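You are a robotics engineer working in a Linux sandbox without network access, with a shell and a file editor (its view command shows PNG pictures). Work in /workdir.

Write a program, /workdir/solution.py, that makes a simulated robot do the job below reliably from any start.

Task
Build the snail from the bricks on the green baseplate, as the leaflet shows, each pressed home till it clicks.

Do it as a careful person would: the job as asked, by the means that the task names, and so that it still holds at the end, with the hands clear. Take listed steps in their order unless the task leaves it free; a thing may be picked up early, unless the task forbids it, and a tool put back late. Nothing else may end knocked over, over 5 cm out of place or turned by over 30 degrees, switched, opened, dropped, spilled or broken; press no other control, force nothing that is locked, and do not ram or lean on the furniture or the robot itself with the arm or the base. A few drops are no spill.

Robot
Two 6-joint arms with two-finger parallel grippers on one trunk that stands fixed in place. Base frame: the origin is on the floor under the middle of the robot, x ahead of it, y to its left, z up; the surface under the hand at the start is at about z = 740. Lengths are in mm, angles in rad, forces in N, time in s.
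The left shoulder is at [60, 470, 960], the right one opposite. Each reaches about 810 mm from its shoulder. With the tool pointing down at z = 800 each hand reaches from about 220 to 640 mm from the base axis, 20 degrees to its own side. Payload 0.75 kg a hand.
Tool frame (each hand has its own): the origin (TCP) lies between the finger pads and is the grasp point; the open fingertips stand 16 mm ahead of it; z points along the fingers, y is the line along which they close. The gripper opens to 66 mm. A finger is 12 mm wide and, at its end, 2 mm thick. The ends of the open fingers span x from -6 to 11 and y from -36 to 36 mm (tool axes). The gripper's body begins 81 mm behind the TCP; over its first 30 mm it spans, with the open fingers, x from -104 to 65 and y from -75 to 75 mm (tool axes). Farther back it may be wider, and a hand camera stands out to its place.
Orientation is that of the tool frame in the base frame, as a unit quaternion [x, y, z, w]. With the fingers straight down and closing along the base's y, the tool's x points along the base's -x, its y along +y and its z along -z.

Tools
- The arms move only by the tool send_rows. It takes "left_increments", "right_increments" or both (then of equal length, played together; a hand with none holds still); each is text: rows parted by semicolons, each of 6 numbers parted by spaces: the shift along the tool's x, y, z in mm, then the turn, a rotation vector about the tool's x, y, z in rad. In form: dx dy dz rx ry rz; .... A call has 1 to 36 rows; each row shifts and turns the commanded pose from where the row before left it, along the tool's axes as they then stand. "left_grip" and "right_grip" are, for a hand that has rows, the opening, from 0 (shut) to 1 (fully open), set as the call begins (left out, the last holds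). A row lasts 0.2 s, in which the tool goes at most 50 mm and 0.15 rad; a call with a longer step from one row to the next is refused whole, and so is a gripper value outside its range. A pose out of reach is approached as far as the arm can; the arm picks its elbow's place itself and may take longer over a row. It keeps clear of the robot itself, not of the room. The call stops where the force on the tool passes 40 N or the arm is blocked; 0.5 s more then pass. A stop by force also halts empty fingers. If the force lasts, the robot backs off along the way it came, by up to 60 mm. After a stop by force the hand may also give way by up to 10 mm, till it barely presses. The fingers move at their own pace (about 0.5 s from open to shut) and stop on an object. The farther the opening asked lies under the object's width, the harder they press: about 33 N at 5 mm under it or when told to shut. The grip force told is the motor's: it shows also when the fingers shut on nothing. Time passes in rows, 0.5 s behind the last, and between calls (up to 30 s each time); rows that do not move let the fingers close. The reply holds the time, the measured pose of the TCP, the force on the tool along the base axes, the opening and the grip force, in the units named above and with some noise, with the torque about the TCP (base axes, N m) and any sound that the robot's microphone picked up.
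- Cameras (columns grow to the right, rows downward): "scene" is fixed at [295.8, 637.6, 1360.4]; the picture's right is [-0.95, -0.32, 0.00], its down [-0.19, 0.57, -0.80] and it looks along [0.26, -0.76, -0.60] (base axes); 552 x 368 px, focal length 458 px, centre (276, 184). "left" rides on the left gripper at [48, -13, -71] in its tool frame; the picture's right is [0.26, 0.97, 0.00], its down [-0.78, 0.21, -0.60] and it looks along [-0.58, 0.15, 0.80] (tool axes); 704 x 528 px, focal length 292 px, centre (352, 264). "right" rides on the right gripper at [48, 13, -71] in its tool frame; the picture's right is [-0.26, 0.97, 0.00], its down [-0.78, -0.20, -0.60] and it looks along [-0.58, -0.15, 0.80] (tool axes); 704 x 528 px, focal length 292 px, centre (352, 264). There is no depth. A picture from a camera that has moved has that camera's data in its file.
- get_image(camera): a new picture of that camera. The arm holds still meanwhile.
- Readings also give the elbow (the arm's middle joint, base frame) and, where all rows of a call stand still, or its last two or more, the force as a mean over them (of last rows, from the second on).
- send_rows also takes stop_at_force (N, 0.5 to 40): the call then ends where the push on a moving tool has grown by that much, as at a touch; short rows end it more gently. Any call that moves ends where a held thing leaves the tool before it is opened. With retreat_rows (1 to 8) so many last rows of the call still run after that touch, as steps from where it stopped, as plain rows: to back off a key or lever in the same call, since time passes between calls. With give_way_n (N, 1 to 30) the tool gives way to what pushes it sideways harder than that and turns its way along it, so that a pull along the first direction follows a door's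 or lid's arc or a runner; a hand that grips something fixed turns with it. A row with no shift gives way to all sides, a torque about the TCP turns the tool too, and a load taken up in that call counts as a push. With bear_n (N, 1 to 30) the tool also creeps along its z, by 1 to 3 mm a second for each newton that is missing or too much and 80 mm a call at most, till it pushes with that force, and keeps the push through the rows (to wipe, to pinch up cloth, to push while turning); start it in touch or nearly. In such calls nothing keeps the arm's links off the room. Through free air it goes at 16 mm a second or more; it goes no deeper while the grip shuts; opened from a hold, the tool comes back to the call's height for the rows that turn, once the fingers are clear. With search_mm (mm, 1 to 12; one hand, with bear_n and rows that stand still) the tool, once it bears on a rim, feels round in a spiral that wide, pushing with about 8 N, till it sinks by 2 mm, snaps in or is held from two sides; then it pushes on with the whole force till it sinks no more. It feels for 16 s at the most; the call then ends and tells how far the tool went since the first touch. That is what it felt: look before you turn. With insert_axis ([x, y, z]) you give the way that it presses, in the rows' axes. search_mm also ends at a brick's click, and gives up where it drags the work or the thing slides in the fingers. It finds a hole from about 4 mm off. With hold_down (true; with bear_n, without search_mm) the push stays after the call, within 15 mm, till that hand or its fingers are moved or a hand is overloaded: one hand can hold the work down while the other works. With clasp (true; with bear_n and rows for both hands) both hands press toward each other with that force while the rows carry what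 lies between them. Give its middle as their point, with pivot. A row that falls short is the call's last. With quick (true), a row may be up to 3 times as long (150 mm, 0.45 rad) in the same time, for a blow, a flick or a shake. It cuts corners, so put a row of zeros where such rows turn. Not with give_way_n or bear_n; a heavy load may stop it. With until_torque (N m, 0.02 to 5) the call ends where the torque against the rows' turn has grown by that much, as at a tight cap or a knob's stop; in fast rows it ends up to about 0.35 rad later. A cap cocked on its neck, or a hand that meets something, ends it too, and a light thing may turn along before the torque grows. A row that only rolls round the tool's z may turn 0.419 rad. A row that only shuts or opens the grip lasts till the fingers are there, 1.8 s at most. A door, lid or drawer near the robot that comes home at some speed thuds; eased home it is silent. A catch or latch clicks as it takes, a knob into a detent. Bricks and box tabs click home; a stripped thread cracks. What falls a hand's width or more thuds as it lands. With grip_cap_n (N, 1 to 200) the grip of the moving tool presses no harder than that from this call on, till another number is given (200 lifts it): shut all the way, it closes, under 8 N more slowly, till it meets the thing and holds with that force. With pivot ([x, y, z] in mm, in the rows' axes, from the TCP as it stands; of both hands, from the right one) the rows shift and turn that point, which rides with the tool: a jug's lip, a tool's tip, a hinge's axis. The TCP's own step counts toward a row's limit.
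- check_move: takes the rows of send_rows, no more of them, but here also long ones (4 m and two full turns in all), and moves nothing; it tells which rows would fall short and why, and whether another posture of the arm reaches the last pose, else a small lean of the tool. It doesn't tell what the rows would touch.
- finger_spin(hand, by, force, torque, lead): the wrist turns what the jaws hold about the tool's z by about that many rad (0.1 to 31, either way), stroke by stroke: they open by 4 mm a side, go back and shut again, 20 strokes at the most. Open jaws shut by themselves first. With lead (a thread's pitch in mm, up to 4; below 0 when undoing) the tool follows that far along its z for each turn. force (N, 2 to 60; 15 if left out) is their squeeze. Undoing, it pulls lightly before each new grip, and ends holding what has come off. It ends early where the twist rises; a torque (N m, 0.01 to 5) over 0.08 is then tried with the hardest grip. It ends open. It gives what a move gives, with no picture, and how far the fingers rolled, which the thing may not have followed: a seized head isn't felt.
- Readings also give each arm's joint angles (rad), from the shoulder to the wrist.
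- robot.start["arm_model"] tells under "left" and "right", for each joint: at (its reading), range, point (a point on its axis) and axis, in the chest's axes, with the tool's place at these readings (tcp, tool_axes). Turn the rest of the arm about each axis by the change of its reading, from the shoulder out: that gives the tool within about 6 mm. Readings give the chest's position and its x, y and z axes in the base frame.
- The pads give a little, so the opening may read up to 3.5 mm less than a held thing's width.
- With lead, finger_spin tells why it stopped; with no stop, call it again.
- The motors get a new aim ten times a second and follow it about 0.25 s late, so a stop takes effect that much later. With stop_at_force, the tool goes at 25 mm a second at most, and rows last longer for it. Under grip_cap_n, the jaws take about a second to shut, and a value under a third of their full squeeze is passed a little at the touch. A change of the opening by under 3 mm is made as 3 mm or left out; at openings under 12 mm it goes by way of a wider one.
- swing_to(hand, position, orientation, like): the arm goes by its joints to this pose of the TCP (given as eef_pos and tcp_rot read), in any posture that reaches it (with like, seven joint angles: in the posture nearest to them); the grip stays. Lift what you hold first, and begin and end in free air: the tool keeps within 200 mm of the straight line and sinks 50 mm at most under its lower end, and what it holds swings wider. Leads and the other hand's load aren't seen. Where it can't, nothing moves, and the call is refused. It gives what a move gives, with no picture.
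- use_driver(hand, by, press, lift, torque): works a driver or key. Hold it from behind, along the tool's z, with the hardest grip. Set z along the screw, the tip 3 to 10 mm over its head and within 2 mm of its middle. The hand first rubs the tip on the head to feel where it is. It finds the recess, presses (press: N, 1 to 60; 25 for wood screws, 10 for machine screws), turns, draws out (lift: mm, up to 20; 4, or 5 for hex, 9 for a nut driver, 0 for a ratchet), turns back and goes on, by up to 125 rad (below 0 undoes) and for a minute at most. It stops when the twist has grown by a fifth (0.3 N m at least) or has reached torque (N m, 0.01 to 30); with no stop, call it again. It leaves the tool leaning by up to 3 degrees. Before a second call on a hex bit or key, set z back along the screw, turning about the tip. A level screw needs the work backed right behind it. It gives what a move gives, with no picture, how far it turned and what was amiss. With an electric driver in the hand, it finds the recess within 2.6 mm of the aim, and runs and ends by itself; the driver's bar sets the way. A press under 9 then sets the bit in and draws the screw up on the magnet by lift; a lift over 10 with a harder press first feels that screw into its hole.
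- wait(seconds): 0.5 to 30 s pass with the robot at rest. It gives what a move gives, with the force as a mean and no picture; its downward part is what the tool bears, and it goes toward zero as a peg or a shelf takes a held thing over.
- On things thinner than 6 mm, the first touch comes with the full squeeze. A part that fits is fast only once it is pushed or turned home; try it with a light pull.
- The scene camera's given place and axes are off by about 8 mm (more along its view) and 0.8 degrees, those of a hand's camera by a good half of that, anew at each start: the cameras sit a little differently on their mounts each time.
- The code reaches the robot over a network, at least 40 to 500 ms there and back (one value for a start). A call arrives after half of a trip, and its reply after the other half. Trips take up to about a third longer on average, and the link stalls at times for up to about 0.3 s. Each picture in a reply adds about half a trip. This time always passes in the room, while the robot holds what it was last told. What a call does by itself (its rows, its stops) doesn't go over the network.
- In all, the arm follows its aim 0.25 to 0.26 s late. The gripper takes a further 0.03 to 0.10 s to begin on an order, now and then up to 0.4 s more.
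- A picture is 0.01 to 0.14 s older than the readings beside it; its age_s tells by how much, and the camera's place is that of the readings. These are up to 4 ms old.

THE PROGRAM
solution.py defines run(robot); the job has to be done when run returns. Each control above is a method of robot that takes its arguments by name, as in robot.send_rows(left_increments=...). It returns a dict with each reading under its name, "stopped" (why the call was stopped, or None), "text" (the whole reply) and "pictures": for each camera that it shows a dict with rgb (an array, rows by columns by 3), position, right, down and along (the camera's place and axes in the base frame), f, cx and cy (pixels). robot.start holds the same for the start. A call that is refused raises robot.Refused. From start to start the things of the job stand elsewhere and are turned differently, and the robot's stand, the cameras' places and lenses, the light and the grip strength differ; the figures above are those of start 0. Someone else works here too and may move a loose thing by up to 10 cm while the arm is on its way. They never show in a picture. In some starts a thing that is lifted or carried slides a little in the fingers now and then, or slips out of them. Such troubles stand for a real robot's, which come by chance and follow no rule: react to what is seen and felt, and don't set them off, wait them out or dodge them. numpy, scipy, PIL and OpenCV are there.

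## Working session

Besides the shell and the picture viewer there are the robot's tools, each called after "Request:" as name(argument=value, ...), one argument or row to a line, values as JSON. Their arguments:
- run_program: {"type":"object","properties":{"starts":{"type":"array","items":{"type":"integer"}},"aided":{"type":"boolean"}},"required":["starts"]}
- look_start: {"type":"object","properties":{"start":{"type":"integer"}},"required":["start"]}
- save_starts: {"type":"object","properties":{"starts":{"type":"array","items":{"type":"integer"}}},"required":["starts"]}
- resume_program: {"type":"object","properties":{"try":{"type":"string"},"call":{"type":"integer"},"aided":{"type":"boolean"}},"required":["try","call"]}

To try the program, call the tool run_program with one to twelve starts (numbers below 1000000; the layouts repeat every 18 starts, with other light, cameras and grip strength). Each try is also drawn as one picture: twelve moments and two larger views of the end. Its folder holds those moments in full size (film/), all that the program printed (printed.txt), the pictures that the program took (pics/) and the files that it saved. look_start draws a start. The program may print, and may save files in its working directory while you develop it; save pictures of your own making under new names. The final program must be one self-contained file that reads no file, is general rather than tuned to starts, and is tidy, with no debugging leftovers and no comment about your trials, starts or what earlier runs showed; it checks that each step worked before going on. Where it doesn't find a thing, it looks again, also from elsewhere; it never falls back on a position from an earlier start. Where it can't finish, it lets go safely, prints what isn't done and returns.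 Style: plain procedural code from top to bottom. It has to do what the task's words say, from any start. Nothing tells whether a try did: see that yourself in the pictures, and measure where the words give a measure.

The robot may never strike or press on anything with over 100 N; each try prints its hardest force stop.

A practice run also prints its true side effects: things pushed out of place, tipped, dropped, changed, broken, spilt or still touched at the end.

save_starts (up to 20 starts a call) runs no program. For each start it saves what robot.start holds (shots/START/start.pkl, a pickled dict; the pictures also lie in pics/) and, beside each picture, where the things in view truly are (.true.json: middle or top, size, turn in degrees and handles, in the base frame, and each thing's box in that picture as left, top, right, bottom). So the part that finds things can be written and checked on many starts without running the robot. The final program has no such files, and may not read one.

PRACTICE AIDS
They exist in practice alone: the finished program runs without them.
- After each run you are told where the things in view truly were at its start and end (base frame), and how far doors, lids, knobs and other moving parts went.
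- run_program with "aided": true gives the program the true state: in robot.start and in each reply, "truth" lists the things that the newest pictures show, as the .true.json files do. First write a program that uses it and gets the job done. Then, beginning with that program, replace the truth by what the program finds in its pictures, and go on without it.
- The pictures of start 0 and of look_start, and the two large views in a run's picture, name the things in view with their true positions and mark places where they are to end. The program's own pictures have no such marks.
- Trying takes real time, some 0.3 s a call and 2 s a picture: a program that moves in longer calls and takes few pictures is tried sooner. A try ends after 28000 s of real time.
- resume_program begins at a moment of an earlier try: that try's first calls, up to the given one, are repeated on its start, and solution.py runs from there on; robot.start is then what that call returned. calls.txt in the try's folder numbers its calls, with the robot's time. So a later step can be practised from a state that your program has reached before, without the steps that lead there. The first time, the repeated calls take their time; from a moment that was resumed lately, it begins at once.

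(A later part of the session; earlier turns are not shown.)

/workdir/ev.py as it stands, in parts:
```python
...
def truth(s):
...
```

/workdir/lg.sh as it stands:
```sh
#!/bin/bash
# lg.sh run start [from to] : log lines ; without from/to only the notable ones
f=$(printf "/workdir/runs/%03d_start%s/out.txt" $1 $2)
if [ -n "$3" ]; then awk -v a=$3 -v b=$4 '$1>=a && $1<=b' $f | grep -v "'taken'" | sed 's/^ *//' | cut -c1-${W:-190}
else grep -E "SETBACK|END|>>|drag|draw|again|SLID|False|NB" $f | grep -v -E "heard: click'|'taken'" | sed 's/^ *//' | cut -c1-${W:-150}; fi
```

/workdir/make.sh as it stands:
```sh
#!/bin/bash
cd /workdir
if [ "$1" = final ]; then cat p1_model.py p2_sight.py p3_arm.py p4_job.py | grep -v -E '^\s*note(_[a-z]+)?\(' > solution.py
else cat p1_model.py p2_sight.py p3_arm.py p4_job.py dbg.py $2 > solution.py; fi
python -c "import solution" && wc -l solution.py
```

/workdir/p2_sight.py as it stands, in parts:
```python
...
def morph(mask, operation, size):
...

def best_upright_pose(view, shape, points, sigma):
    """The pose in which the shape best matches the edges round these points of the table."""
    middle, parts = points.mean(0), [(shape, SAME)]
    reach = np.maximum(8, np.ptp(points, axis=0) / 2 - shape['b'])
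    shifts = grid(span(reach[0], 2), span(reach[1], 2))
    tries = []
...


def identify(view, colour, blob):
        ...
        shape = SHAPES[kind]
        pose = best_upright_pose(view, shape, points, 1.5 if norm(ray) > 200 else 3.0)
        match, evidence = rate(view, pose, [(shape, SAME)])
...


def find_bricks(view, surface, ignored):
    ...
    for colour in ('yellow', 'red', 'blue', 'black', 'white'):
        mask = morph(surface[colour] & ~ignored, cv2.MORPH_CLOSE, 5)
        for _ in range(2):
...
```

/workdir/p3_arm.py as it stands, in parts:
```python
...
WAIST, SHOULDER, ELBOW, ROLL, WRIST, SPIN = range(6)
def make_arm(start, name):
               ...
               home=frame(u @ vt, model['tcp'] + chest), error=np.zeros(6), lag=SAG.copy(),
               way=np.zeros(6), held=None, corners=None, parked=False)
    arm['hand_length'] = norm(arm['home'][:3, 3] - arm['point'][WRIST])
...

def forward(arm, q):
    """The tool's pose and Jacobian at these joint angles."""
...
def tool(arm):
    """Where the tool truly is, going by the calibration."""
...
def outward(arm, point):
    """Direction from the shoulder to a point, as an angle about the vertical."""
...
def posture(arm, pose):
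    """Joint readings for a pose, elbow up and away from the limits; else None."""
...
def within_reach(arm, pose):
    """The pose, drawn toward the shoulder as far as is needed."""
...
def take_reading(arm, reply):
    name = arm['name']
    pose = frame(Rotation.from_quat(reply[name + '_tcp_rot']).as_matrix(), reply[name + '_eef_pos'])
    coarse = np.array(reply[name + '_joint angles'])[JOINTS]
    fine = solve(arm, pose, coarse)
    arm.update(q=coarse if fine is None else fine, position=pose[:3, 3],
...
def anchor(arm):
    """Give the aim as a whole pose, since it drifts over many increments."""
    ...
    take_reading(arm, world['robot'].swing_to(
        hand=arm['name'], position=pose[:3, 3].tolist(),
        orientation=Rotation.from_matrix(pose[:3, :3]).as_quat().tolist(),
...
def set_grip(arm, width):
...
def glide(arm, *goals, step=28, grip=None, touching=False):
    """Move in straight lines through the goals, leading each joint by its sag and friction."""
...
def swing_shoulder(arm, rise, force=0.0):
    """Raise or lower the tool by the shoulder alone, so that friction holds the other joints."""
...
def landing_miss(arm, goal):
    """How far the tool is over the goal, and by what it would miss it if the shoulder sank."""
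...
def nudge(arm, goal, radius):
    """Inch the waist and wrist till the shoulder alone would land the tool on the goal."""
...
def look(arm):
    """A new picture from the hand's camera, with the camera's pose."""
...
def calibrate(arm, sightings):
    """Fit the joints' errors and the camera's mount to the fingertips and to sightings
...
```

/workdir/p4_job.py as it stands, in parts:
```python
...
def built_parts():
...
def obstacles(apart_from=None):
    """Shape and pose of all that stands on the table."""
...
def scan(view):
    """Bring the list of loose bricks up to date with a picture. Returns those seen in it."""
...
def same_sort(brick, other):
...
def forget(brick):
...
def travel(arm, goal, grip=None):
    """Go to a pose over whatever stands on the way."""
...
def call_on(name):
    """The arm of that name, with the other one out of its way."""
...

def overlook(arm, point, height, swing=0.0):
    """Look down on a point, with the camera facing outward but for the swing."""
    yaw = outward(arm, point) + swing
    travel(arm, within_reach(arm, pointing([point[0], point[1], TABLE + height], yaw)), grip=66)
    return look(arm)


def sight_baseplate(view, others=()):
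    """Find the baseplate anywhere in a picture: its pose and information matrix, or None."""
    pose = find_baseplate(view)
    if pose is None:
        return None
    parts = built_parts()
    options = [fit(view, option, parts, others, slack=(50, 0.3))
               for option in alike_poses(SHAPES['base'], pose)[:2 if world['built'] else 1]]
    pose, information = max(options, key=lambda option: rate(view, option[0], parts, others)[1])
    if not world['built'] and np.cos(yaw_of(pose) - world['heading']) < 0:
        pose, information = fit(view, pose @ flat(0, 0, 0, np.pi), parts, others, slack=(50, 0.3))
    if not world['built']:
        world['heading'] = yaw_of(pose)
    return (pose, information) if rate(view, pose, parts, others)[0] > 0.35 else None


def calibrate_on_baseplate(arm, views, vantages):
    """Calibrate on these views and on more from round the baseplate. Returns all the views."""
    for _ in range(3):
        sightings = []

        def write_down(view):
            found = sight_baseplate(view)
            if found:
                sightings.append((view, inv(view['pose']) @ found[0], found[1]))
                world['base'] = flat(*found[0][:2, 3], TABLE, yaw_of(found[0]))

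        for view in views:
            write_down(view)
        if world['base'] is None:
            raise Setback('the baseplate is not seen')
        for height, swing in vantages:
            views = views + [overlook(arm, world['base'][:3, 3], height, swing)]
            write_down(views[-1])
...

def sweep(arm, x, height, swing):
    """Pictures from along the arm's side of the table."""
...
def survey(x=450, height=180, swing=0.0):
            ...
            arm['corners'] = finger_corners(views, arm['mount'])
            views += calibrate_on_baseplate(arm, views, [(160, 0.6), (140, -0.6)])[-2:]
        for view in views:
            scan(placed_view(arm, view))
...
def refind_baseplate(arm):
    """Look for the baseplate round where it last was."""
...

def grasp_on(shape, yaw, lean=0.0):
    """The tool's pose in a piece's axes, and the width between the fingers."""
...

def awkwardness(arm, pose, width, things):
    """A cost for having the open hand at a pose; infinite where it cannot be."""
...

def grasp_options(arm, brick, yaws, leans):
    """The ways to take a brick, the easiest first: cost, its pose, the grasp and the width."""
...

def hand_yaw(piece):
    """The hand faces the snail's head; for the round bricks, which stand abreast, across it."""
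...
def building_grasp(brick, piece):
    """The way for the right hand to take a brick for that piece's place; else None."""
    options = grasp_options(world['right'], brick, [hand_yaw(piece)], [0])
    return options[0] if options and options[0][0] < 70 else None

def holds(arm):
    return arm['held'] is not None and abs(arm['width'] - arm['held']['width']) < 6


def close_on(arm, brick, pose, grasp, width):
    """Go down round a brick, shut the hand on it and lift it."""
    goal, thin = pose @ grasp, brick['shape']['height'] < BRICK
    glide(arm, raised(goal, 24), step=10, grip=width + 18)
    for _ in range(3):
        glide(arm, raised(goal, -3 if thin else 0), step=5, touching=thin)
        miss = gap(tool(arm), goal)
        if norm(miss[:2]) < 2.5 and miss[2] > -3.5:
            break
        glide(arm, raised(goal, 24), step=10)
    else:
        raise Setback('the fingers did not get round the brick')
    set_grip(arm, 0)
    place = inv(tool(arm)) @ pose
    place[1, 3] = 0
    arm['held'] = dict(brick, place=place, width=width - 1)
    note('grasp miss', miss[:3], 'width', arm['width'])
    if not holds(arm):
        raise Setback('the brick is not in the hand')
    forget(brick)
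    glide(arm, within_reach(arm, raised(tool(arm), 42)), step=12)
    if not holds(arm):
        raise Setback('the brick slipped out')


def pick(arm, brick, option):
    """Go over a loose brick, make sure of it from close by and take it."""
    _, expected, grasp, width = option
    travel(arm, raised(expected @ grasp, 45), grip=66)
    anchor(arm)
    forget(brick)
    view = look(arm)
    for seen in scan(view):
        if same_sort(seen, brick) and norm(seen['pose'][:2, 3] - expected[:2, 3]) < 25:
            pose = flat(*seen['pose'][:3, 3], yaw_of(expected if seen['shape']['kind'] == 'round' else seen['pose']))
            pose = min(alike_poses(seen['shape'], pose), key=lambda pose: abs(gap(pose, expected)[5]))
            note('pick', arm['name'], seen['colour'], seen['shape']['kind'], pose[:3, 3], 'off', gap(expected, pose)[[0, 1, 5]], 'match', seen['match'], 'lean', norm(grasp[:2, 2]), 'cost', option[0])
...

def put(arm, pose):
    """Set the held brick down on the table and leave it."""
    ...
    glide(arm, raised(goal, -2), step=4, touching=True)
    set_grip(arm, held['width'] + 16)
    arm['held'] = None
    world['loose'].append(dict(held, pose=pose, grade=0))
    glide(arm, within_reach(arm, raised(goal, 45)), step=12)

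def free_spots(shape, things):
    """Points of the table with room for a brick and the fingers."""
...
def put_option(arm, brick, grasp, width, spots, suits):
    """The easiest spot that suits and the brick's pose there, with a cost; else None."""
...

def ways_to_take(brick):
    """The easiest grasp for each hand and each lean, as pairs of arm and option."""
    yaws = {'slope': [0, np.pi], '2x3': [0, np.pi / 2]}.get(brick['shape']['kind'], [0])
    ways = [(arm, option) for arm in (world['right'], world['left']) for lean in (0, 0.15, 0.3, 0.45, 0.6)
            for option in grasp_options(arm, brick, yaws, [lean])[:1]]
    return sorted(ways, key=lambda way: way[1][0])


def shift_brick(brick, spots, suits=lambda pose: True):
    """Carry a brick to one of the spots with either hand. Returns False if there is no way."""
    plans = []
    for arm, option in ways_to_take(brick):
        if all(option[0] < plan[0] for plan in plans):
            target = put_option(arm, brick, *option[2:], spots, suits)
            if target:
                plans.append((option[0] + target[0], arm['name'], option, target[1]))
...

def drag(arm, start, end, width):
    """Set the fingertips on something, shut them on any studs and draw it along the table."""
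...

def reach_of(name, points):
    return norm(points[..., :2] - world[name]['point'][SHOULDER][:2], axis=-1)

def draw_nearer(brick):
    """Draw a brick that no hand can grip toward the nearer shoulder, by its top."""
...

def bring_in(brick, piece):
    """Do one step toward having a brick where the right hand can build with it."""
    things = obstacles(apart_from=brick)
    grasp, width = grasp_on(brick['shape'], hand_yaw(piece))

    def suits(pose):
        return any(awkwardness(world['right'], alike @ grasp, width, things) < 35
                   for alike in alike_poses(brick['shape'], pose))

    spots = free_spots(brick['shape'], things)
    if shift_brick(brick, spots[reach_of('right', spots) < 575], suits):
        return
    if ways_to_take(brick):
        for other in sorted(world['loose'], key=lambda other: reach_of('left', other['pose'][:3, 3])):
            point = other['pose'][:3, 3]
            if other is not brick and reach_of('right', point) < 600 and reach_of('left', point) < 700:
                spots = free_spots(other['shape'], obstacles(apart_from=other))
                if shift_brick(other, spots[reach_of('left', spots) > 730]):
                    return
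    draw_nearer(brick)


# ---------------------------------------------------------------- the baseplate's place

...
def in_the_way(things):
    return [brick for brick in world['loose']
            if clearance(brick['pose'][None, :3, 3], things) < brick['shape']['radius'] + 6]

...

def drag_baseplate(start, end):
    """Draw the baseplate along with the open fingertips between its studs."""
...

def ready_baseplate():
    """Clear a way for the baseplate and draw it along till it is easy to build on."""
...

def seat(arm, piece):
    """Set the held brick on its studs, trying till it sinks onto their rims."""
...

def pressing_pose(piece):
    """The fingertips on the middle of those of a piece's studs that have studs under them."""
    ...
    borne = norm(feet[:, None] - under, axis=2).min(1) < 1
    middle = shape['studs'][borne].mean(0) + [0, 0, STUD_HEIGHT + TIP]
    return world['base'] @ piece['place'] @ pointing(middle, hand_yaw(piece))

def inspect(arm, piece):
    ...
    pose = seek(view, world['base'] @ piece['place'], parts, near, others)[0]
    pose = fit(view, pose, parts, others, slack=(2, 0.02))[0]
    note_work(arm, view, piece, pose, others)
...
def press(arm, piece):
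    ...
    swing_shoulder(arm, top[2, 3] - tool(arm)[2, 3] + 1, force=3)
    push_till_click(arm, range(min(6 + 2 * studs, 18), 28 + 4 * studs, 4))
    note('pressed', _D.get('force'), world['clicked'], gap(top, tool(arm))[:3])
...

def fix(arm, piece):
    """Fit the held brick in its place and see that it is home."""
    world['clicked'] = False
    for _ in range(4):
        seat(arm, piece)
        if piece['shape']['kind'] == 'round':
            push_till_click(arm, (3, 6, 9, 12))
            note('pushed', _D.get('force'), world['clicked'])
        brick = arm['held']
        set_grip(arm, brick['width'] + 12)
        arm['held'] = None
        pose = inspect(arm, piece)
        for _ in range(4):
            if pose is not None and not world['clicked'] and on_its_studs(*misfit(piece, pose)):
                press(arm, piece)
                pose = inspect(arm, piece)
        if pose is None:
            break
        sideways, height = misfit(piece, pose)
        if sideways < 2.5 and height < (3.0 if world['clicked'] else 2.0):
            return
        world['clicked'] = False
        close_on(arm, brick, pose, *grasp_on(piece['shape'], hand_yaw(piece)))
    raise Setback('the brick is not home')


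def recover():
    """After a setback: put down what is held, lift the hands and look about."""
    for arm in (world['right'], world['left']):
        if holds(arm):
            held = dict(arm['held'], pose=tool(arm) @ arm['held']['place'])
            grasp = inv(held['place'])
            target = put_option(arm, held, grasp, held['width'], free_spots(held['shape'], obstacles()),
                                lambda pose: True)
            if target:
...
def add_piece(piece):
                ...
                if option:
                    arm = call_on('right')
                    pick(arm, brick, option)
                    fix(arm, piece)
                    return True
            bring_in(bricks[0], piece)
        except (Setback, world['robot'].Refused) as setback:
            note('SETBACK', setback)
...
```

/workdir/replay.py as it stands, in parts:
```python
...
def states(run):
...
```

View /workdir/v/m.jpg

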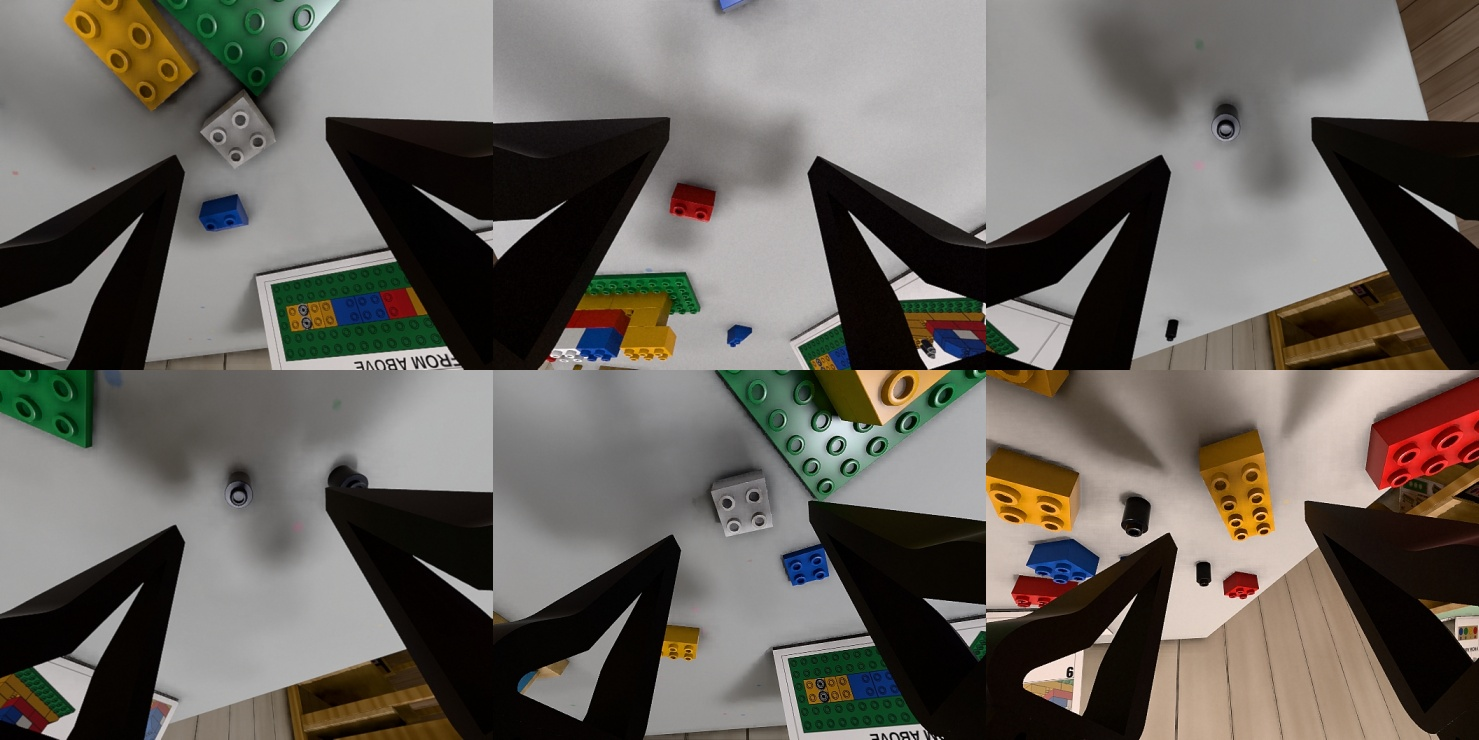

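```bash
cd /workdir
python - <<'E'
import numpy as np
from ev import truth
for s in range(18):
    T=truth(s); L=[]
    for c,k,p,y in T:
        r=[np.hypot(p[0]-60,p[1]-sy) for sy in (470,-470)]
        i=int(np.argmin(r)); out=np.degrees(np.arctan2(p[1]-(470,-470)[i],p[0]-60))
        if min(r)>655: L.append('%s %s %s%.0f(%.0f)'%(c[0],k,'LR'[i],min(r),(y-out+90)%180-90))
    print(s,'; '.join(L))
E
```

```text
0 b 2x2 L668(-35); b slope R690(-55)
1 y plate R674(49)
2 r 2x3 R693(39); b 2x2 R656(-16); b 2x2 L677(-25)
3 
4 
5 
6 y slope R659(-16); r slope R682(-62)
7 
8 
9 y 2x2 L670(21)
10 
11 b 2x2 R679(-88)
12 r 2x2 L657(47); b slope R680(-63)
13 r 2x3 R672(-64); r 2x2 L687(77)
14 
15 
16 b 2x2 R655(85)
17 
```

```bash
cd /workdir && cat > ed.py <<'E'
def sub(f, a, b):
    s=open(f).read(); assert s.count(a)==1, (f, s.count(a), a); open(f,'w').write(s.replace(a,b))
def between(f, a, b, new):
    s=open(f).read(); assert s.count(a)==1, (a, s.count(a)); i=s.index(a); j=s.index(b, i+1) if b else len(s); open(f,'w').write(s[:i]+new+s[j:])
E
python - <<'E'
from ed import *
A,J='p3_arm.py','p4_job.py'
sub(A,"way=np.zeros(6), held=None,","way=np.zeros(6), shift=np.zeros(3), held=None,")
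sub(A,"""    pose = frame(Rotation.from_quat(reply[name + '_tcp_rot']).as_matrix(), reply[name + '_eef_pos'])
""","""    pose = frame(Rotation.from_quat(reply[name + '_tcp_rot']).as_matrix(),
                 reply[name + '_eef_pos'] + arm['shift'])
""")
sub(A,"position=pose[:3, 3].tolist(),","position=(pose[:3, 3] - arm['shift']).tolist(),")
sub(A,'''def forward(arm, q):''','''def relocate(arm, shift):
    """Move an arm's model, so that both arms agree on where things are."""
    arm['home'] = flat(*shift) @ arm['home']
    for key in ('point', 'position', 'shift'):
        arm[key] = arm[key] + shift


def forward(arm, q):''')
between(J,"def overlook(","def sweep(",'''def overlook(arm, point, height, swing=0.0):
    """Look down on a point, with the camera facing outward but for the swing."""
    pose = pointing([point[0], point[1], TABLE + height], outward(arm, point) + swing)
    travel(arm, within_reach(arm, pose @ flat(height / 6, 0, 0)), grip=66)
    return look(arm)


def sight_baseplate(view, others=()):
    """Find the baseplate anywhere in a picture: its pose and information matrix, or None."""
    parts, guesses = built_parts(), []
    pose = find_baseplate(view)
    if pose is not None:
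        guesses = [(guess, 0.35) for guess in alike_poses(SHAPES['base'], pose)
                   if world['built'] or np.cos(yaw_of(guess) - world['heading']) >= 0]
    if world['base'] is not None:
        guesses.append((track(view, world['base'], parts, others)[0], 0.6))
    best, found = 0, None
    for guess, enough in guesses:
        pose, information = fit(view, guess, parts, others, slack=(50, 0.3))
        match, evidence = rate(view, pose, parts, others)
        if match > enough and evidence > best:
            best, found = evidence, (pose, information)
    if found:
        world['heading'] = yaw_of(found[0])
    return found


def calibrate_on_baseplate(arm, views):
    """Calibrate on these views and on more from round the baseplate. Returns the latter."""
    vantages = [(160, 0.6), (140, -0.6)]
    for _ in range(3):
        sightings, more = [], []

        def write_down(view):
            found = sight_baseplate(view)
            if found:
                sightings.append((view, inv(view['pose']) @ found[0], found[1]))
                world['base'] = flat(*found[0][:2, 3], TABLE, yaw_of(found[0]))

        for view in views:
            write_down(view)
        if world['base'] is None:
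            raise Setback('the baseplate is not seen')
        for height, swing in vantages:
            more.append(overlook(arm, world['base'][:3, 3], height, swing))
            write_down(more[-1])
        base = calibrate(arm, sightings) if len(sightings) > 2 else None
        if base is not None:
            world['base'] = base
            return more
        views, vantages = [], [(190, 0), (160, 0.8), (160, -0.8), (130, 0.3), (130, -0.3)]
    raise Setback('the camera could not be calibrated')


''')
sub(J,"""            views += calibrate_on_baseplate(arm, views, [(160, 0.6), (140, -0.6)])[-2:]
""","""            known = world['base']
            views += calibrate_on_baseplate(arm, views)
            if name == 'left' and norm(gap(world['base'], known)[:2]) < 32:
                relocate(arm, gap(world['base'], known)[:3] * [1, 1, 0])
                world['base'] = known
""")
between(J,"def grasp_on(","def awkwardness(",'''def grasp_on(shape, yaw, lean=0.0, higher=0.0):
    """The tool's pose in a piece's axes, and the width between the fingers."""
    a, b, sin, cos = shape['a'], shape['b'], abs(np.sin(yaw)), abs(np.cos(yaw))
    slope = shape['kind'] == 'slope'
    tips = 0 if shape['height'] < BRICK or (slope and sin > cos) else 6 + higher
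    middle = [-3 * slope * cos, 0, tips + 6 * (np.cos(lean) + np.sin(lean))]
    width = min(2 * (b * cos + a * sin), (2 * b + 13 * sin) / max(cos, 0.1))
    return pointing(middle, yaw, lean) @ flat(0, 0, 6 - TIP), width


''')
between(J,"def grasp_options(","def hand_yaw(",'''def grasp_options(arm, brick, grasps):
    """The ways to take a brick, the easiest first: cost, its pose, the grasp and the width."""
    options, things = [], obstacles(apart_from=brick)
    for pose in alike_poses(brick['shape'], brick['pose']):
        for grasp, width, extra in grasps:
            cost = extra + awkwardness(arm, pose @ grasp, width, things)
            if cost < np.inf and width < 56:
                options.append((cost, pose, grasp, width))
    return sorted(options, key=lambda option: option[0])


''')
sub(J,"grasp_options(world['right'], brick, [hand_yaw(piece)], [0])","grasp_options(world['right'], brick, [(*grasp_on(piece['shape'], hand_yaw(piece)), 0)])")
between(J,"def holds(","def put(",'''def holds(arm):
    return arm['held'] is not None and arm['width'] > 2 * arm['held']['shape']['b'] - 6


def close_on(arm, brick, pose, grasp, width):
    """Go down round a brick and shut the hand on it."""
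    goal, thin = pose @ grasp, brick['shape']['height'] < BRICK
    glide(arm, raised(goal, 24), step=10, grip=width + 18)
    for _ in range(3):
        glide(arm, raised(goal, -3 if thin else 0), step=5, touching=thin)
        miss = gap(tool(arm), goal)
        if norm(miss[:2]) < 2.5 and miss[2] > -3.5:
            break
        glide(arm, raised(goal, 24), step=10)
    else:
        raise Setback('the fingers did not get round the brick')
    set_grip(arm, 0)
    place = inv(tool(arm)) @ pose
    place[1, 3] = 0
    arm['held'] = dict(colour=brick['colour'], shape=brick['shape'], place=place)
    note('grasp miss', miss[:3], 'width', arm['width'])
    if not holds(arm) or arm['width'] > width + 3:
        arm['held'] = None
        raise Setback('the brick is not well in the hand')


def let_go(arm):
    arm['held'] = None
    set_grip(arm, arm['width'] + 13)


def find_again(view, brick, expected):
    """The brick as a picture from close by shows it near the expected pose; else None."""
    forget(brick)
    there = [seen for seen in scan(view) if norm(seen['pose'][:2, 3] - expected[:2, 3]) < 25]
    if there:
        return next((seen for seen in there if same_sort(seen, brick)), None)
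    parts = [(brick['shape'], SAME)]
    near = grid(span(18, 2), span(18, 2), angles=span(0.24, 0.06))
    pose = seek(view, expected, parts, near, sigma=3.0, most=200)[0]
    pose = fit(view, pose, parts, slack=(2, 0.015), widths=(6, 3, 1.5, 0.8))[0]
    note('by edges', rate(view, pose, parts)[0])
    if rate(view, pose, parts)[0] < 0.65:
        return None
    world['loose'].append(dict(brick, pose=pose))
    return world['loose'][-1]


def pick(arm, brick, option):
    """Go over a loose brick, make sure of it from close by and lift it."""
    cost, expected, grasp, width = option
    travel(arm, raised(expected @ grasp, 45), grip=66)
    anchor(arm)
    seen = find_again(look(arm), brick, expected)
    if seen is None:
        raise Setback('the brick is not where it was')
    yaw = yaw_of(expected if seen['shape']['kind'] == 'round' else seen['pose'])
    pose = min(alike_poses(seen['shape'], flat(*seen['pose'][:3, 3], yaw)),
               key=lambda pose: abs(gap(pose, expected)[5]))
    note('pick', arm['name'], seen['colour'], seen['shape']['kind'], pose[:3, 3], 'off', gap(expected, pose)[[0, 1, 5]], 'match', seen['match'], 'lean', norm(grasp[:2, 2]), 'cost', cost)
    if awkwardness(arm, pose @ grasp, width, obstacles(seen)) > cost + 40:
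        return False
    close_on(arm, seen, pose, grasp, width)
    forget(seen)
    glide(arm, within_reach(arm, raised(tool(arm), 42)), step=12)
    if not holds(arm):
        raise Setback('the brick slipped out')
    return True


''')
sub(J,'''"""Go over a loose brick, make sure of it from close by and lift it."""''','''"""Make sure of a brick from close by and lift it. Returns False if another grasp is due."""''')
sub(J,"""    set_grip(arm, held['width'] + 16)
    arm['held'] = None
    world['loose'].append(dict(held, pose=pose, grade=0))
""","""    let_go(arm)
    world['loose'].append(dict(colour=held['colour'], shape=held['shape'], pose=pose, grade=0, match=0))
""")
between(J,"def ways_to_take(","def shift_brick(",'''def ways_to_take(brick):
    """The easiest grasp for each hand and each lean, as pairs of arm and option."""
    shape, ways = brick['shape'], []
    sides = np.arange(0, 2 * np.pi / shape['alike'] - 0.01, np.pi / 2)
    manners = [(0, 0, 0), (0, 6, 25), (0.3, 0, 25), (-0.3, 0, 25), (0.6, 0, 50), (-0.6, 0, 50)]
    for lean in (0, 0.15, 0.3, 0.45, 0.6, 0.7):
        grasps = [(*grasp_on(shape, side + askew, lean, higher),
                   extra + 40 * (shape['kind'] == 'slope') * abs(np.sin(side)))
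                  for side in sides for askew, higher, extra in manners[:2 if shape['alike'] > 4 else 6]]
        ways += [(arm, option) for arm in (world['right'], world['left'])
                 for option in grasp_options(arm, brick, grasps)[:1]]
    return sorted(ways, key=lambda way: way[1][0])


''')
sub(J,"""    pick(arm, brick, option)
    put(arm, pose)
    return True
""","""    if pick(arm, brick, option):
        put(arm, pose)
    return True
""")
between(J,"def drag(","def reach_of(","")
between(J,"def draw_nearer(","# ---------------------------------------------------------------- the baseplate's place",'''def bring_in(brick, piece):
    """Do one step toward having a brick where the right hand can build with it."""
    things, point = obstacles(apart_from=brick), brick['pose'][:3, 3]
    grasp, width = grasp_on(brick['shape'], hand_yaw(piece))

    def suits(pose):
        return any(awkwardness(world['right'], alike @ grasp, width, things) < 35
                   for alike in alike_poses(brick['shape'], pose))

    spots = free_spots(brick['shape'], things)
    reach = reach_of('right', spots)
    if (shift_brick(brick, spots[reach < 575], suits)
            or shift_brick(brick, spots[reach < min(660, reach_of('right', point) - 40)])):
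        return
    for other in sorted(world['loose'], key=lambda other: norm(other['pose'][:3, 3] - point)):
        if other is not brick:
            spots = free_spots(other['shape'], obstacles(apart_from=other))
            if shift_brick(other, spots[(norm(spots - point, axis=1) > 110) & (reach_of('left', spots) > 730)]):
                return
    raise Setback('the brick cannot be reached')


''')
sub(J,"< brick['shape']['radius'] + 6]","< brick['shape']['radius'] + 9]")
between(J,"def drag_baseplate(","def ready_baseplate(",'''def baseplate_grip(arm, start, end):
    """The tool's pose in the baseplate's axes for holding four studs in a line."""
    things, options = obstacles(), []
    del things[len(world['loose'])]
    holds_at = [(x, 0, yaw) for x in np.arange(-88, 89, PITCH) for yaw in (0, np.pi)]
    holds_at += [(x, 8, yaw) for x in span(48, PITCH) for yaw in (np.pi / 2, -np.pi / 2)]
    for x, y, yaw in holds_at:
        for lean in (0, 0.15, 0.3, 0.45, 0.6):
            grip = pointing([x, y, THIN], yaw, lean) @ flat(-4 if lean else 0, 0, -TIP - 4 * lean)
            cost = awkwardness(arm, start @ grip, 44, things) + 0.4 * abs(x)
            if cost < np.inf:
                options.append((cost, grip))
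    for _, grip in sorted(options, key=lambda option: option[0]):
        if all(posture(arm, raised(pose @ grip, height)) is not None
               for _, pose in swept(start, end) for height in (-4, 40)):
            return grip
    raise Setback('the baseplate is out of reach')


def drag_baseplate(start, end):
    """Take the baseplate by its studs and draw it along the table."""
    arm = call_on('right')
    grip = baseplate_grip(arm, start, end)
    note('drag plate', start[:2, 3], np.degrees(yaw_of(start)), 'to', end[:2, 3], np.degrees(yaw_of(end)), 'lean', norm(grip[:2, 2]))
    travel(arm, within_reach(arm, raised(start @ grip, 70)), grip=66)
    anchor(arm)
    world.update(base=start, heading=yaw_of(start))
    see_work(arm, look(arm), ())
    if norm(gap(start, world['base'])[:2]) > 12:
        return
    way = [pose @ grip for _, pose in swept(world['base'], end)]
    glide(arm, raised(way[0], 24), step=10, grip=60)
    glide(arm, raised(way[0], 10), step=5)
    glide(arm, raised(way[0], -4), step=4, touching=True)
    set_grip(arm, 48)
    note('drag grip', arm['width'], gap(way[0], tool(arm))[:3])
    glide(arm, *(raised(pose, -3) for pose in way[1:]), step=12, touching=True)
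    set_grip(arm, 60)
    swing_shoulder(arm, 5)
    glide(arm, raised(way[-1], 40), step=10)
    world.update(base=end, heading=yaw_of(end))
    refind_baseplate(arm)


''')
between(J,"def seat(","def pressing_pose(",'''def hand_for(arm, piece, height, back=0.0):
    """The tool's pose that has the held brick at a height over its place, off its neighbour."""
    before = world['built'][-1]['place'] if world['built'] else SAME
    away = piece['place'][:3, 3] - before[:3, 3]
    away *= back / norm(away) if abs(away[2]) < 1 else 0
    return world['base'] @ flat(*away[:2], height) @ piece['place'] @ inv(arm['held']['place'])


def come_down(arm, piece):
    """Bring the held brick to where a short swing of the shoulder will land it on its studs."""
    q = posture(arm, hand_for(arm, piece, STUD_HEIGHT, 0.5))
    if q is None:
        raise Setback('the baseplate has been moved out of reach')
    glide(arm, hand_for(arm, piece, 26, 4), step=10)
    landing, jacobian = forward(arm, q + arm['error'])
    rise = 5 * jacobian[:, SHOULDER] / jacobian[2, SHOULDER]
    glide(arm, frame(turn(rise[3:]) @ landing[:3, :3], landing[:3, 3] + rise[:3]), step=4)


def seat(arm, piece):
    """Set the held brick on its studs, trying till it sinks onto their rims."""
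    level = (world['base'] @ piece['place'])[2, 3]
    for _ in range(16):
        sideways, height = check_hand_and_work(arm, piece)
        lifted = (world['base'] @ piece['place'])[2, 3] - level
        if on_its_studs(sideways, height) or (lifted > 2 and height < 5.5):
            note('sticks', lifted)
            swing_shoulder(arm, -max(lifted, 1), force=4)
            return
        goal = hand_for(arm, piece, STUD_HEIGHT)
        height, miss = landing_miss(arm, goal)
        if not 0.8 < height < 9 or norm(miss[:2]) > 3.5 or norm(miss[3:]) > 0.035:
            note('again', height, miss[:2], np.degrees(miss[3:]))
            come_down(arm, piece)
            continue
        nudge(arm, goal, piece['shape']['radius'])
        swing_shoulder(arm, -landing_miss(arm, goal)[0], force=6)
        if on_its_studs(*check_hand_and_work(arm, piece)) or world['clicked']:
            return
        swing_shoulder(arm, 3)
    raise Setback('the brick did not go onto its studs')


''')
sub(J,"""    middle = shape['studs'][borne].mean(0) + [0, 0, STUD_HEIGHT + TIP]
""","""    middle = shape['studs'][borne].mean(0) + [4 * (shape['kind'] == 'slope'), 0, STUD_HEIGHT + TIP]
""")
sub(J,"pose = fit(view, pose, parts, others, slack=(2, 0.02))[0]","pose = fit(view, pose, parts, others, slack=(2, 0.008))[0]")
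sub(J,"range(min(6 + 2 * studs, 18), 28 + 4 * studs, 4)","range(min(6 + 2 * studs, 18), 44 + 2 * studs if studs > 1 else 28, 4)")
between(J,"def fix(","def recover(",'''def fix(arm, piece):
    """Fit the held brick in its place and see that it is home."""
    world['clicked'] = False
    travel(arm, hand_for(arm, piece, 45))
    anchor(arm)
    check_hand_and_work(arm, piece)
    come_down(arm, piece)
    for _ in range(4):
        seat(arm, piece)
        if piece['shape']['kind'] == 'round':
            push_till_click(arm, range(3, 19, 3))
            note('pushed', _D.get('force'), world['clicked'])
        let_go(arm)
        pose = inspect(arm, piece)
        for count in range(4):
            if pose is None or world['clicked']:
                break
            sideways, height = misfit(piece, pose)
            if sideways > 1.4 or height > (3.5 if count else 5.5):
                break
            press(arm, piece)
            pose = inspect(arm, piece)
        if pose is None:
            break
        sideways, height = misfit(piece, pose)
        if sideways < 2.5 and height < (3.0 if world['clicked'] else 2.0):
            return
        world['clicked'] = False
        close_on(arm, piece, pose, *grasp_on(piece['shape'], hand_yaw(piece)))
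        swing_shoulder(arm, 4)
    raise Setback('the brick is not home')


''')
sub(J,"put_option(arm, held, grasp, held['width'], free_spots","put_option(arm, held, grasp, arm['width'], free_spots")
sub(J,"""            arm['held'] = None
            set_grip(arm, min(66, arm['width'] + 16))
""","""            let_go(arm)
""")
sub(J,"""                    arm = call_on('right')
                    pick(arm, brick, option)
                    fix(arm, piece)
                    return True
            bring_in(bricks[0], piece)
""","""                    if pick(call_on('right'), brick, option):
                        fix(world['right'], piece)
                        return True
                    break
            else:
                bring_in(bricks[0], piece)
""")
E
./make.sh dev; cat > lint.py <<'E'
import ast,builtins,sys
src=open('solution.py').read(); t=ast.parse(src)
import symtable
top=symtable.symtable(src,'s','exec'); names={s.get_name() for s in top.get_symbols() if s.is_assigned() or s.is_imported() or s.is_namespace()}|set(dir(builtins))
used=set()
def walk(tb):
    for s in tb.get_symbols():
        if s.is_global() and s.is_referenced():
            used.add(s.get_name())
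            if s.get_name() not in names: print('undefined',s.get_name(),'in',tb.get_name())
        if tb.get_type()=='function' and s.is_local() and not s.is_referenced() and not s.is_parameter() and s.get_name()!='_' and not any(c.get_type()=='function' and s.get_name() in c.get_frees() for c in tb.get_children()): print('unused',s.get_name(),'in',tb.get_name())
    for c in tb.get_children(): walk(c)
walk(top)
print('never used:',[s.get_name() for s in top.get_symbols() if (s.is_assigned() or s.is_imported()) and s.get_name() not in used and not s.is_referenced()])
E
python lint.py; python - <<'E'
import replay, numpy as np, time
import solution as S
from solution import *
for run,t in (('runs/027_start0',120),('runs/027_start0',122),('runs/027_start0',125)):
    arm,v=replay.load(run,replay.at(run,t)); f=sight_baseplate(v); print(f and np.round(f[0][:3,3]), f and rate(v,f[0],built_parts()))
for run,t,c,k in (('runs/027_start9',812,'white','2x2'),('runs/027_start9',1573,'black','round'),('runs/027_start9',1624,'black','round'),('runs/027_start0',592,'white','2x2'),('runs/027_start9',1105,'red','slope')):
    arm,v=replay.load(run,replay.at(run,t)-1); b=min((b for b in world['loose'] if b['colour']==c and b['shape']['kind']==k),key=lambda b:norm(b['pose'][:2,3]-tool(replay.states(run)[0][replay.at(run,t)]['world'][replay.states(run)[0][replay.at(run,t)]['arm']])[:2,3]),default=None)
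    arm,v=replay.load(run,replay.at(run,t))
    if b is None: b=dict(colour=c,shape=SHAPES[k],pose=flat(*tool(arm)[:2,3],TABLE))
    S.note=print; r=find_again(v,b,b['pose']); print(c,k,r and np.round(r['pose'][:3,3]))
E
```

```text
1749 solution.py
unused z in finger_section
unused inner in finger_section
unused outer in finger_section
unused z in hand_points
unused side in finger_mask
unused floor in calibrate
unused error in misses
unused base in misses
unused height in travel
unused manners in ways_to_take
unused lean in ways_to_take
unused grasps in ways_to_take
unused way in swept
never used: ['make_shape']
[ 444. -219.  741.] (0.7672562599182129, 1046.8959561347963)
[ 444. -219.  740.] (0.7030255794525146, 948.5797319889069)
[ 443. -219.  741.] (0.7375355362892151, 1090.137463581562)
by edges 0.5716276168823242
white 2x2 None
by edges 0.5055554509162903
black round None
by edges 0.8466616868972778
black round [433. -39. 739.]
by edges 0.7996829152107239
white 2x2 [ 529. -270.  742.]
by edges 0.03382397070527077
red slope None
```

```bash
cd /workdir && sed -i "/unused/d" lint.py && python - <<'E'
import replay, numpy as np, time, cv2
import solution as S
from solution import *
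ims=[]
for run,t,c,k in (('runs/027_start9',812,'white','2x2'),('runs/027_start9',1573,'black','round')):
    K=replay.at(run,t); arm,v=replay.load(run,K); P=tool(arm)[:2,3]
    replay.load(run,K-1); print([(np.round(b['pose'][:3,3]),np.degrees(yaw_of(b['pose'])),b['match']) for b in world['loose'] if b['colour']==c], P)
    b=min((b for b in world['loose'] if b['colour']==c),key=lambda b:norm(b['pose'][:2,3]-P))
    arm,v=replay.load(run,K); parts=[(b['shape'],SAME)]
    for sg in (3.0,2.0,1.5):
        p0=seek(v,b['pose'],parts,grid(span(18,sg/1.5),span(18,sg/1.5),angles=span(.24,.06)),sigma=sg,most=200)
        p=fit(v,p0[0],parts,slack=(2,.015),widths=(2*sg,3,1.5,.8))[0]; print(sg,p0[1],np.round(p0[0][:3,3]),np.round(p[:3,3]),rate(v,p,parts))
    im=v['rgb'][...,::-1].copy(); s=surfaces(v)
    Pn,_=visible_edges(v,p,parts,())
    im=cv2.resize(im[100:260,260:420],None,fx=4,fy=4,interpolation=cv2.INTER_CUBIC)
    for u,w in project(v,apply(inv(v['pose'])@p,Pn)): cv2.circle(im,(int((u+.5-260)*4),int((w+.5-100)*4)),1,(0,0,255),-1)
    ims.append(im); ims.append(cv2.resize(np.dstack([s[c]*255,s['table']*120,s['pale']*100]).astype(np.uint8)[100:260,260:420],None,fx=2,fy=4,interpolation=0))
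cv2.imwrite('v/m.jpg',np.hstack(ims))
E
```

```text
[(array([ 548., -190.,  743.]), np.float64(82.94424441779708), 0.8659623861312866)] [ 546.987693   -191.94528712]
3.0 0.44618847966194153 [ 549. -200.  743.] [ 549. -200.  743.] (0.5716276168823242, 61.16922225952149)
2.0 0.46972763538360596 [ 549. -201.  743.] [ 550. -200.  742.] (0.5766251087188721, 62.321904897689826)
1.5 0.45949026942253113 [ 549. -200.  743.] [ 549. -200.  743.] (0.5725663900375366, 61.42832365036011)
[(array([638., 179., 741.]), np.float64(14.999907185478499), 0.7846643328666687)] [380.24771976   2.2356108 ]
3.0 0.26170170307159424 [641. 175. 741.] [641. 174. 739.] (0.5055554509162903, 15.55554509162903)
2.0 0.3436833620071411 [635. 171. 741.] [637. 171. 741.] (0.5023195147514343, 14.927312445640567)
1.5 0.41257980465888977 [634. 170. 741.] [635. 170. 741.] (0.4981285333633423, 14.81285333633423)
```

View /workdir/v/m.jpg

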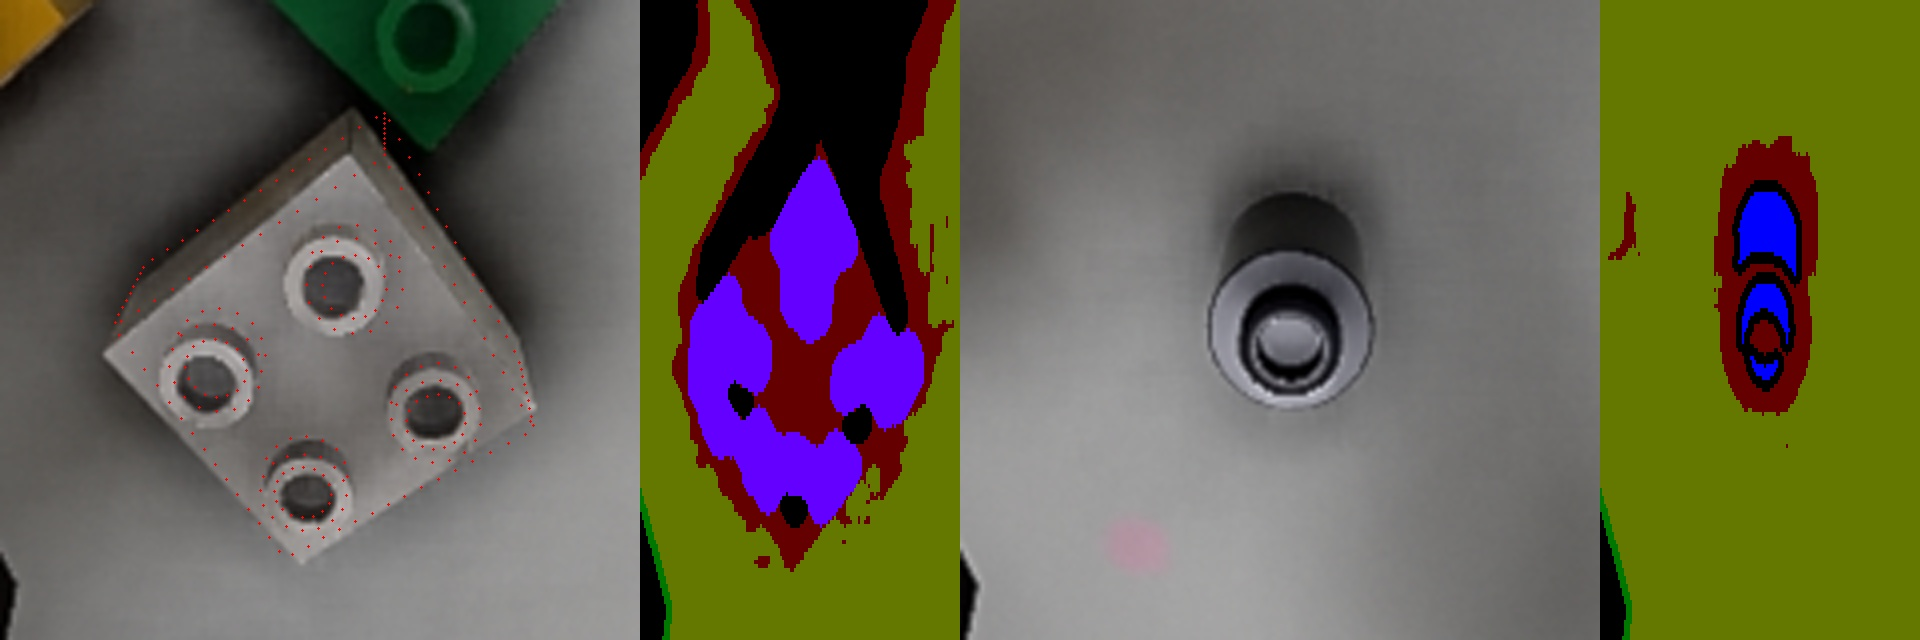

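```bash
cd /workdir && python - <<'E'
from ed import *
S,J='p2_sight.py','p4_job.py'
sub(S,'''def best_upright_pose(view, shape, points, sigma):
    """The pose in which the shape best matches the edges round these points of the table."""
    middle, parts = points.mean(0), [(shape, SAME)]
    reach = np.maximum(8, np.ptp(points, axis=0) / 2 - shape['b'])
''','''def best_upright_pose(view, shape, middle, reach):
    """The pose in which the shape best matches the edges round a point of the table."""
    parts, sigma = [(shape, SAME)], 1.5 if norm(middle - view['pose'][:3, 3]) > 200 else 3.0
''')
sub(S,"pose = best_upright_pose(view, shape, points, 1.5 if norm(ray) > 200 else 3.0)","pose = best_upright_pose(view, shape, points.mean(0), (np.ptp(points, axis=0) / 2 - shape['b']).clip(8))")
sub(S,"mask = morph(surface[colour] & ~ignored, cv2.MORPH_CLOSE, 5)","mask = morph(surface[colour] & ~ignored, cv2.MORPH_CLOSE, 13 if colour in ('black', 'white') else 5)")
sub(J,"""    parts = [(brick['shape'], SAME)]
    near = grid(span(18, 2), span(18, 2), angles=span(0.24, 0.06))
    pose = seek(view, expected, parts, near, sigma=3.0, most=200)[0]
    pose = fit(view, pose, parts, slack=(2, 0.015), widths=(6, 3, 1.5, 0.8))[0]
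    note('by edges', rate(view, pose, parts)[0])
    if rate(view, pose, parts)[0] < 0.65:
        return None
    world['loose'].append(dict(brick, pose=pose))
""","""    pose = best_upright_pose(view, brick['shape'], expected[:3, 3], (18, 18))
    match = rate(view, pose, [(brick['shape'], SAME)])[0]
    note('by edges', match)
    if match < 0.68:
        return None
    world['loose'].append(dict(brick, pose=pose, match=match))
""")
E
./make.sh dev; python lint.py; python - <<'E'
import replay, numpy as np, time
import solution as S
from solution import *
for run,t,c,k in (('runs/027_start9',812,'white','2x2'),('runs/027_start9',1573,'black','round'),('runs/027_start9',1624,'black','round'),('runs/027_start0',592,'white','2x2'),('runs/027_start9',1700,'black','round')):
    arm,v=replay.load(run,replay.at(run,t))
    b=dict(colour=c,shape=SHAPES[k],pose=flat(*tool(arm)[:2,3],TABLE),grade=0)
    S.note=print; r=find_again(v,b,b['pose']); print(c,k,r and (np.round(r['pose'][:3,3]),r['match']))
E
```

```text
1746 solution.py
never used: ['make_shape']
white 2x2 (array([ 549., -200.,  743.]), 0.8146865963935852)
by edges 0.8799231648445129
black round (array([382.,  -4., 740.]), 0.8799231648445129)
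black round (array([433., -39., 738.]), 0.8409633636474609)
by edges 0.7983344793319702
white 2x2 (array([ 529., -270.,  742.]), 0.7983344793319702)
by edges 0.8639452457427979
black round (array([382.,  -4., 739.]), 0.8639452457427979)
```

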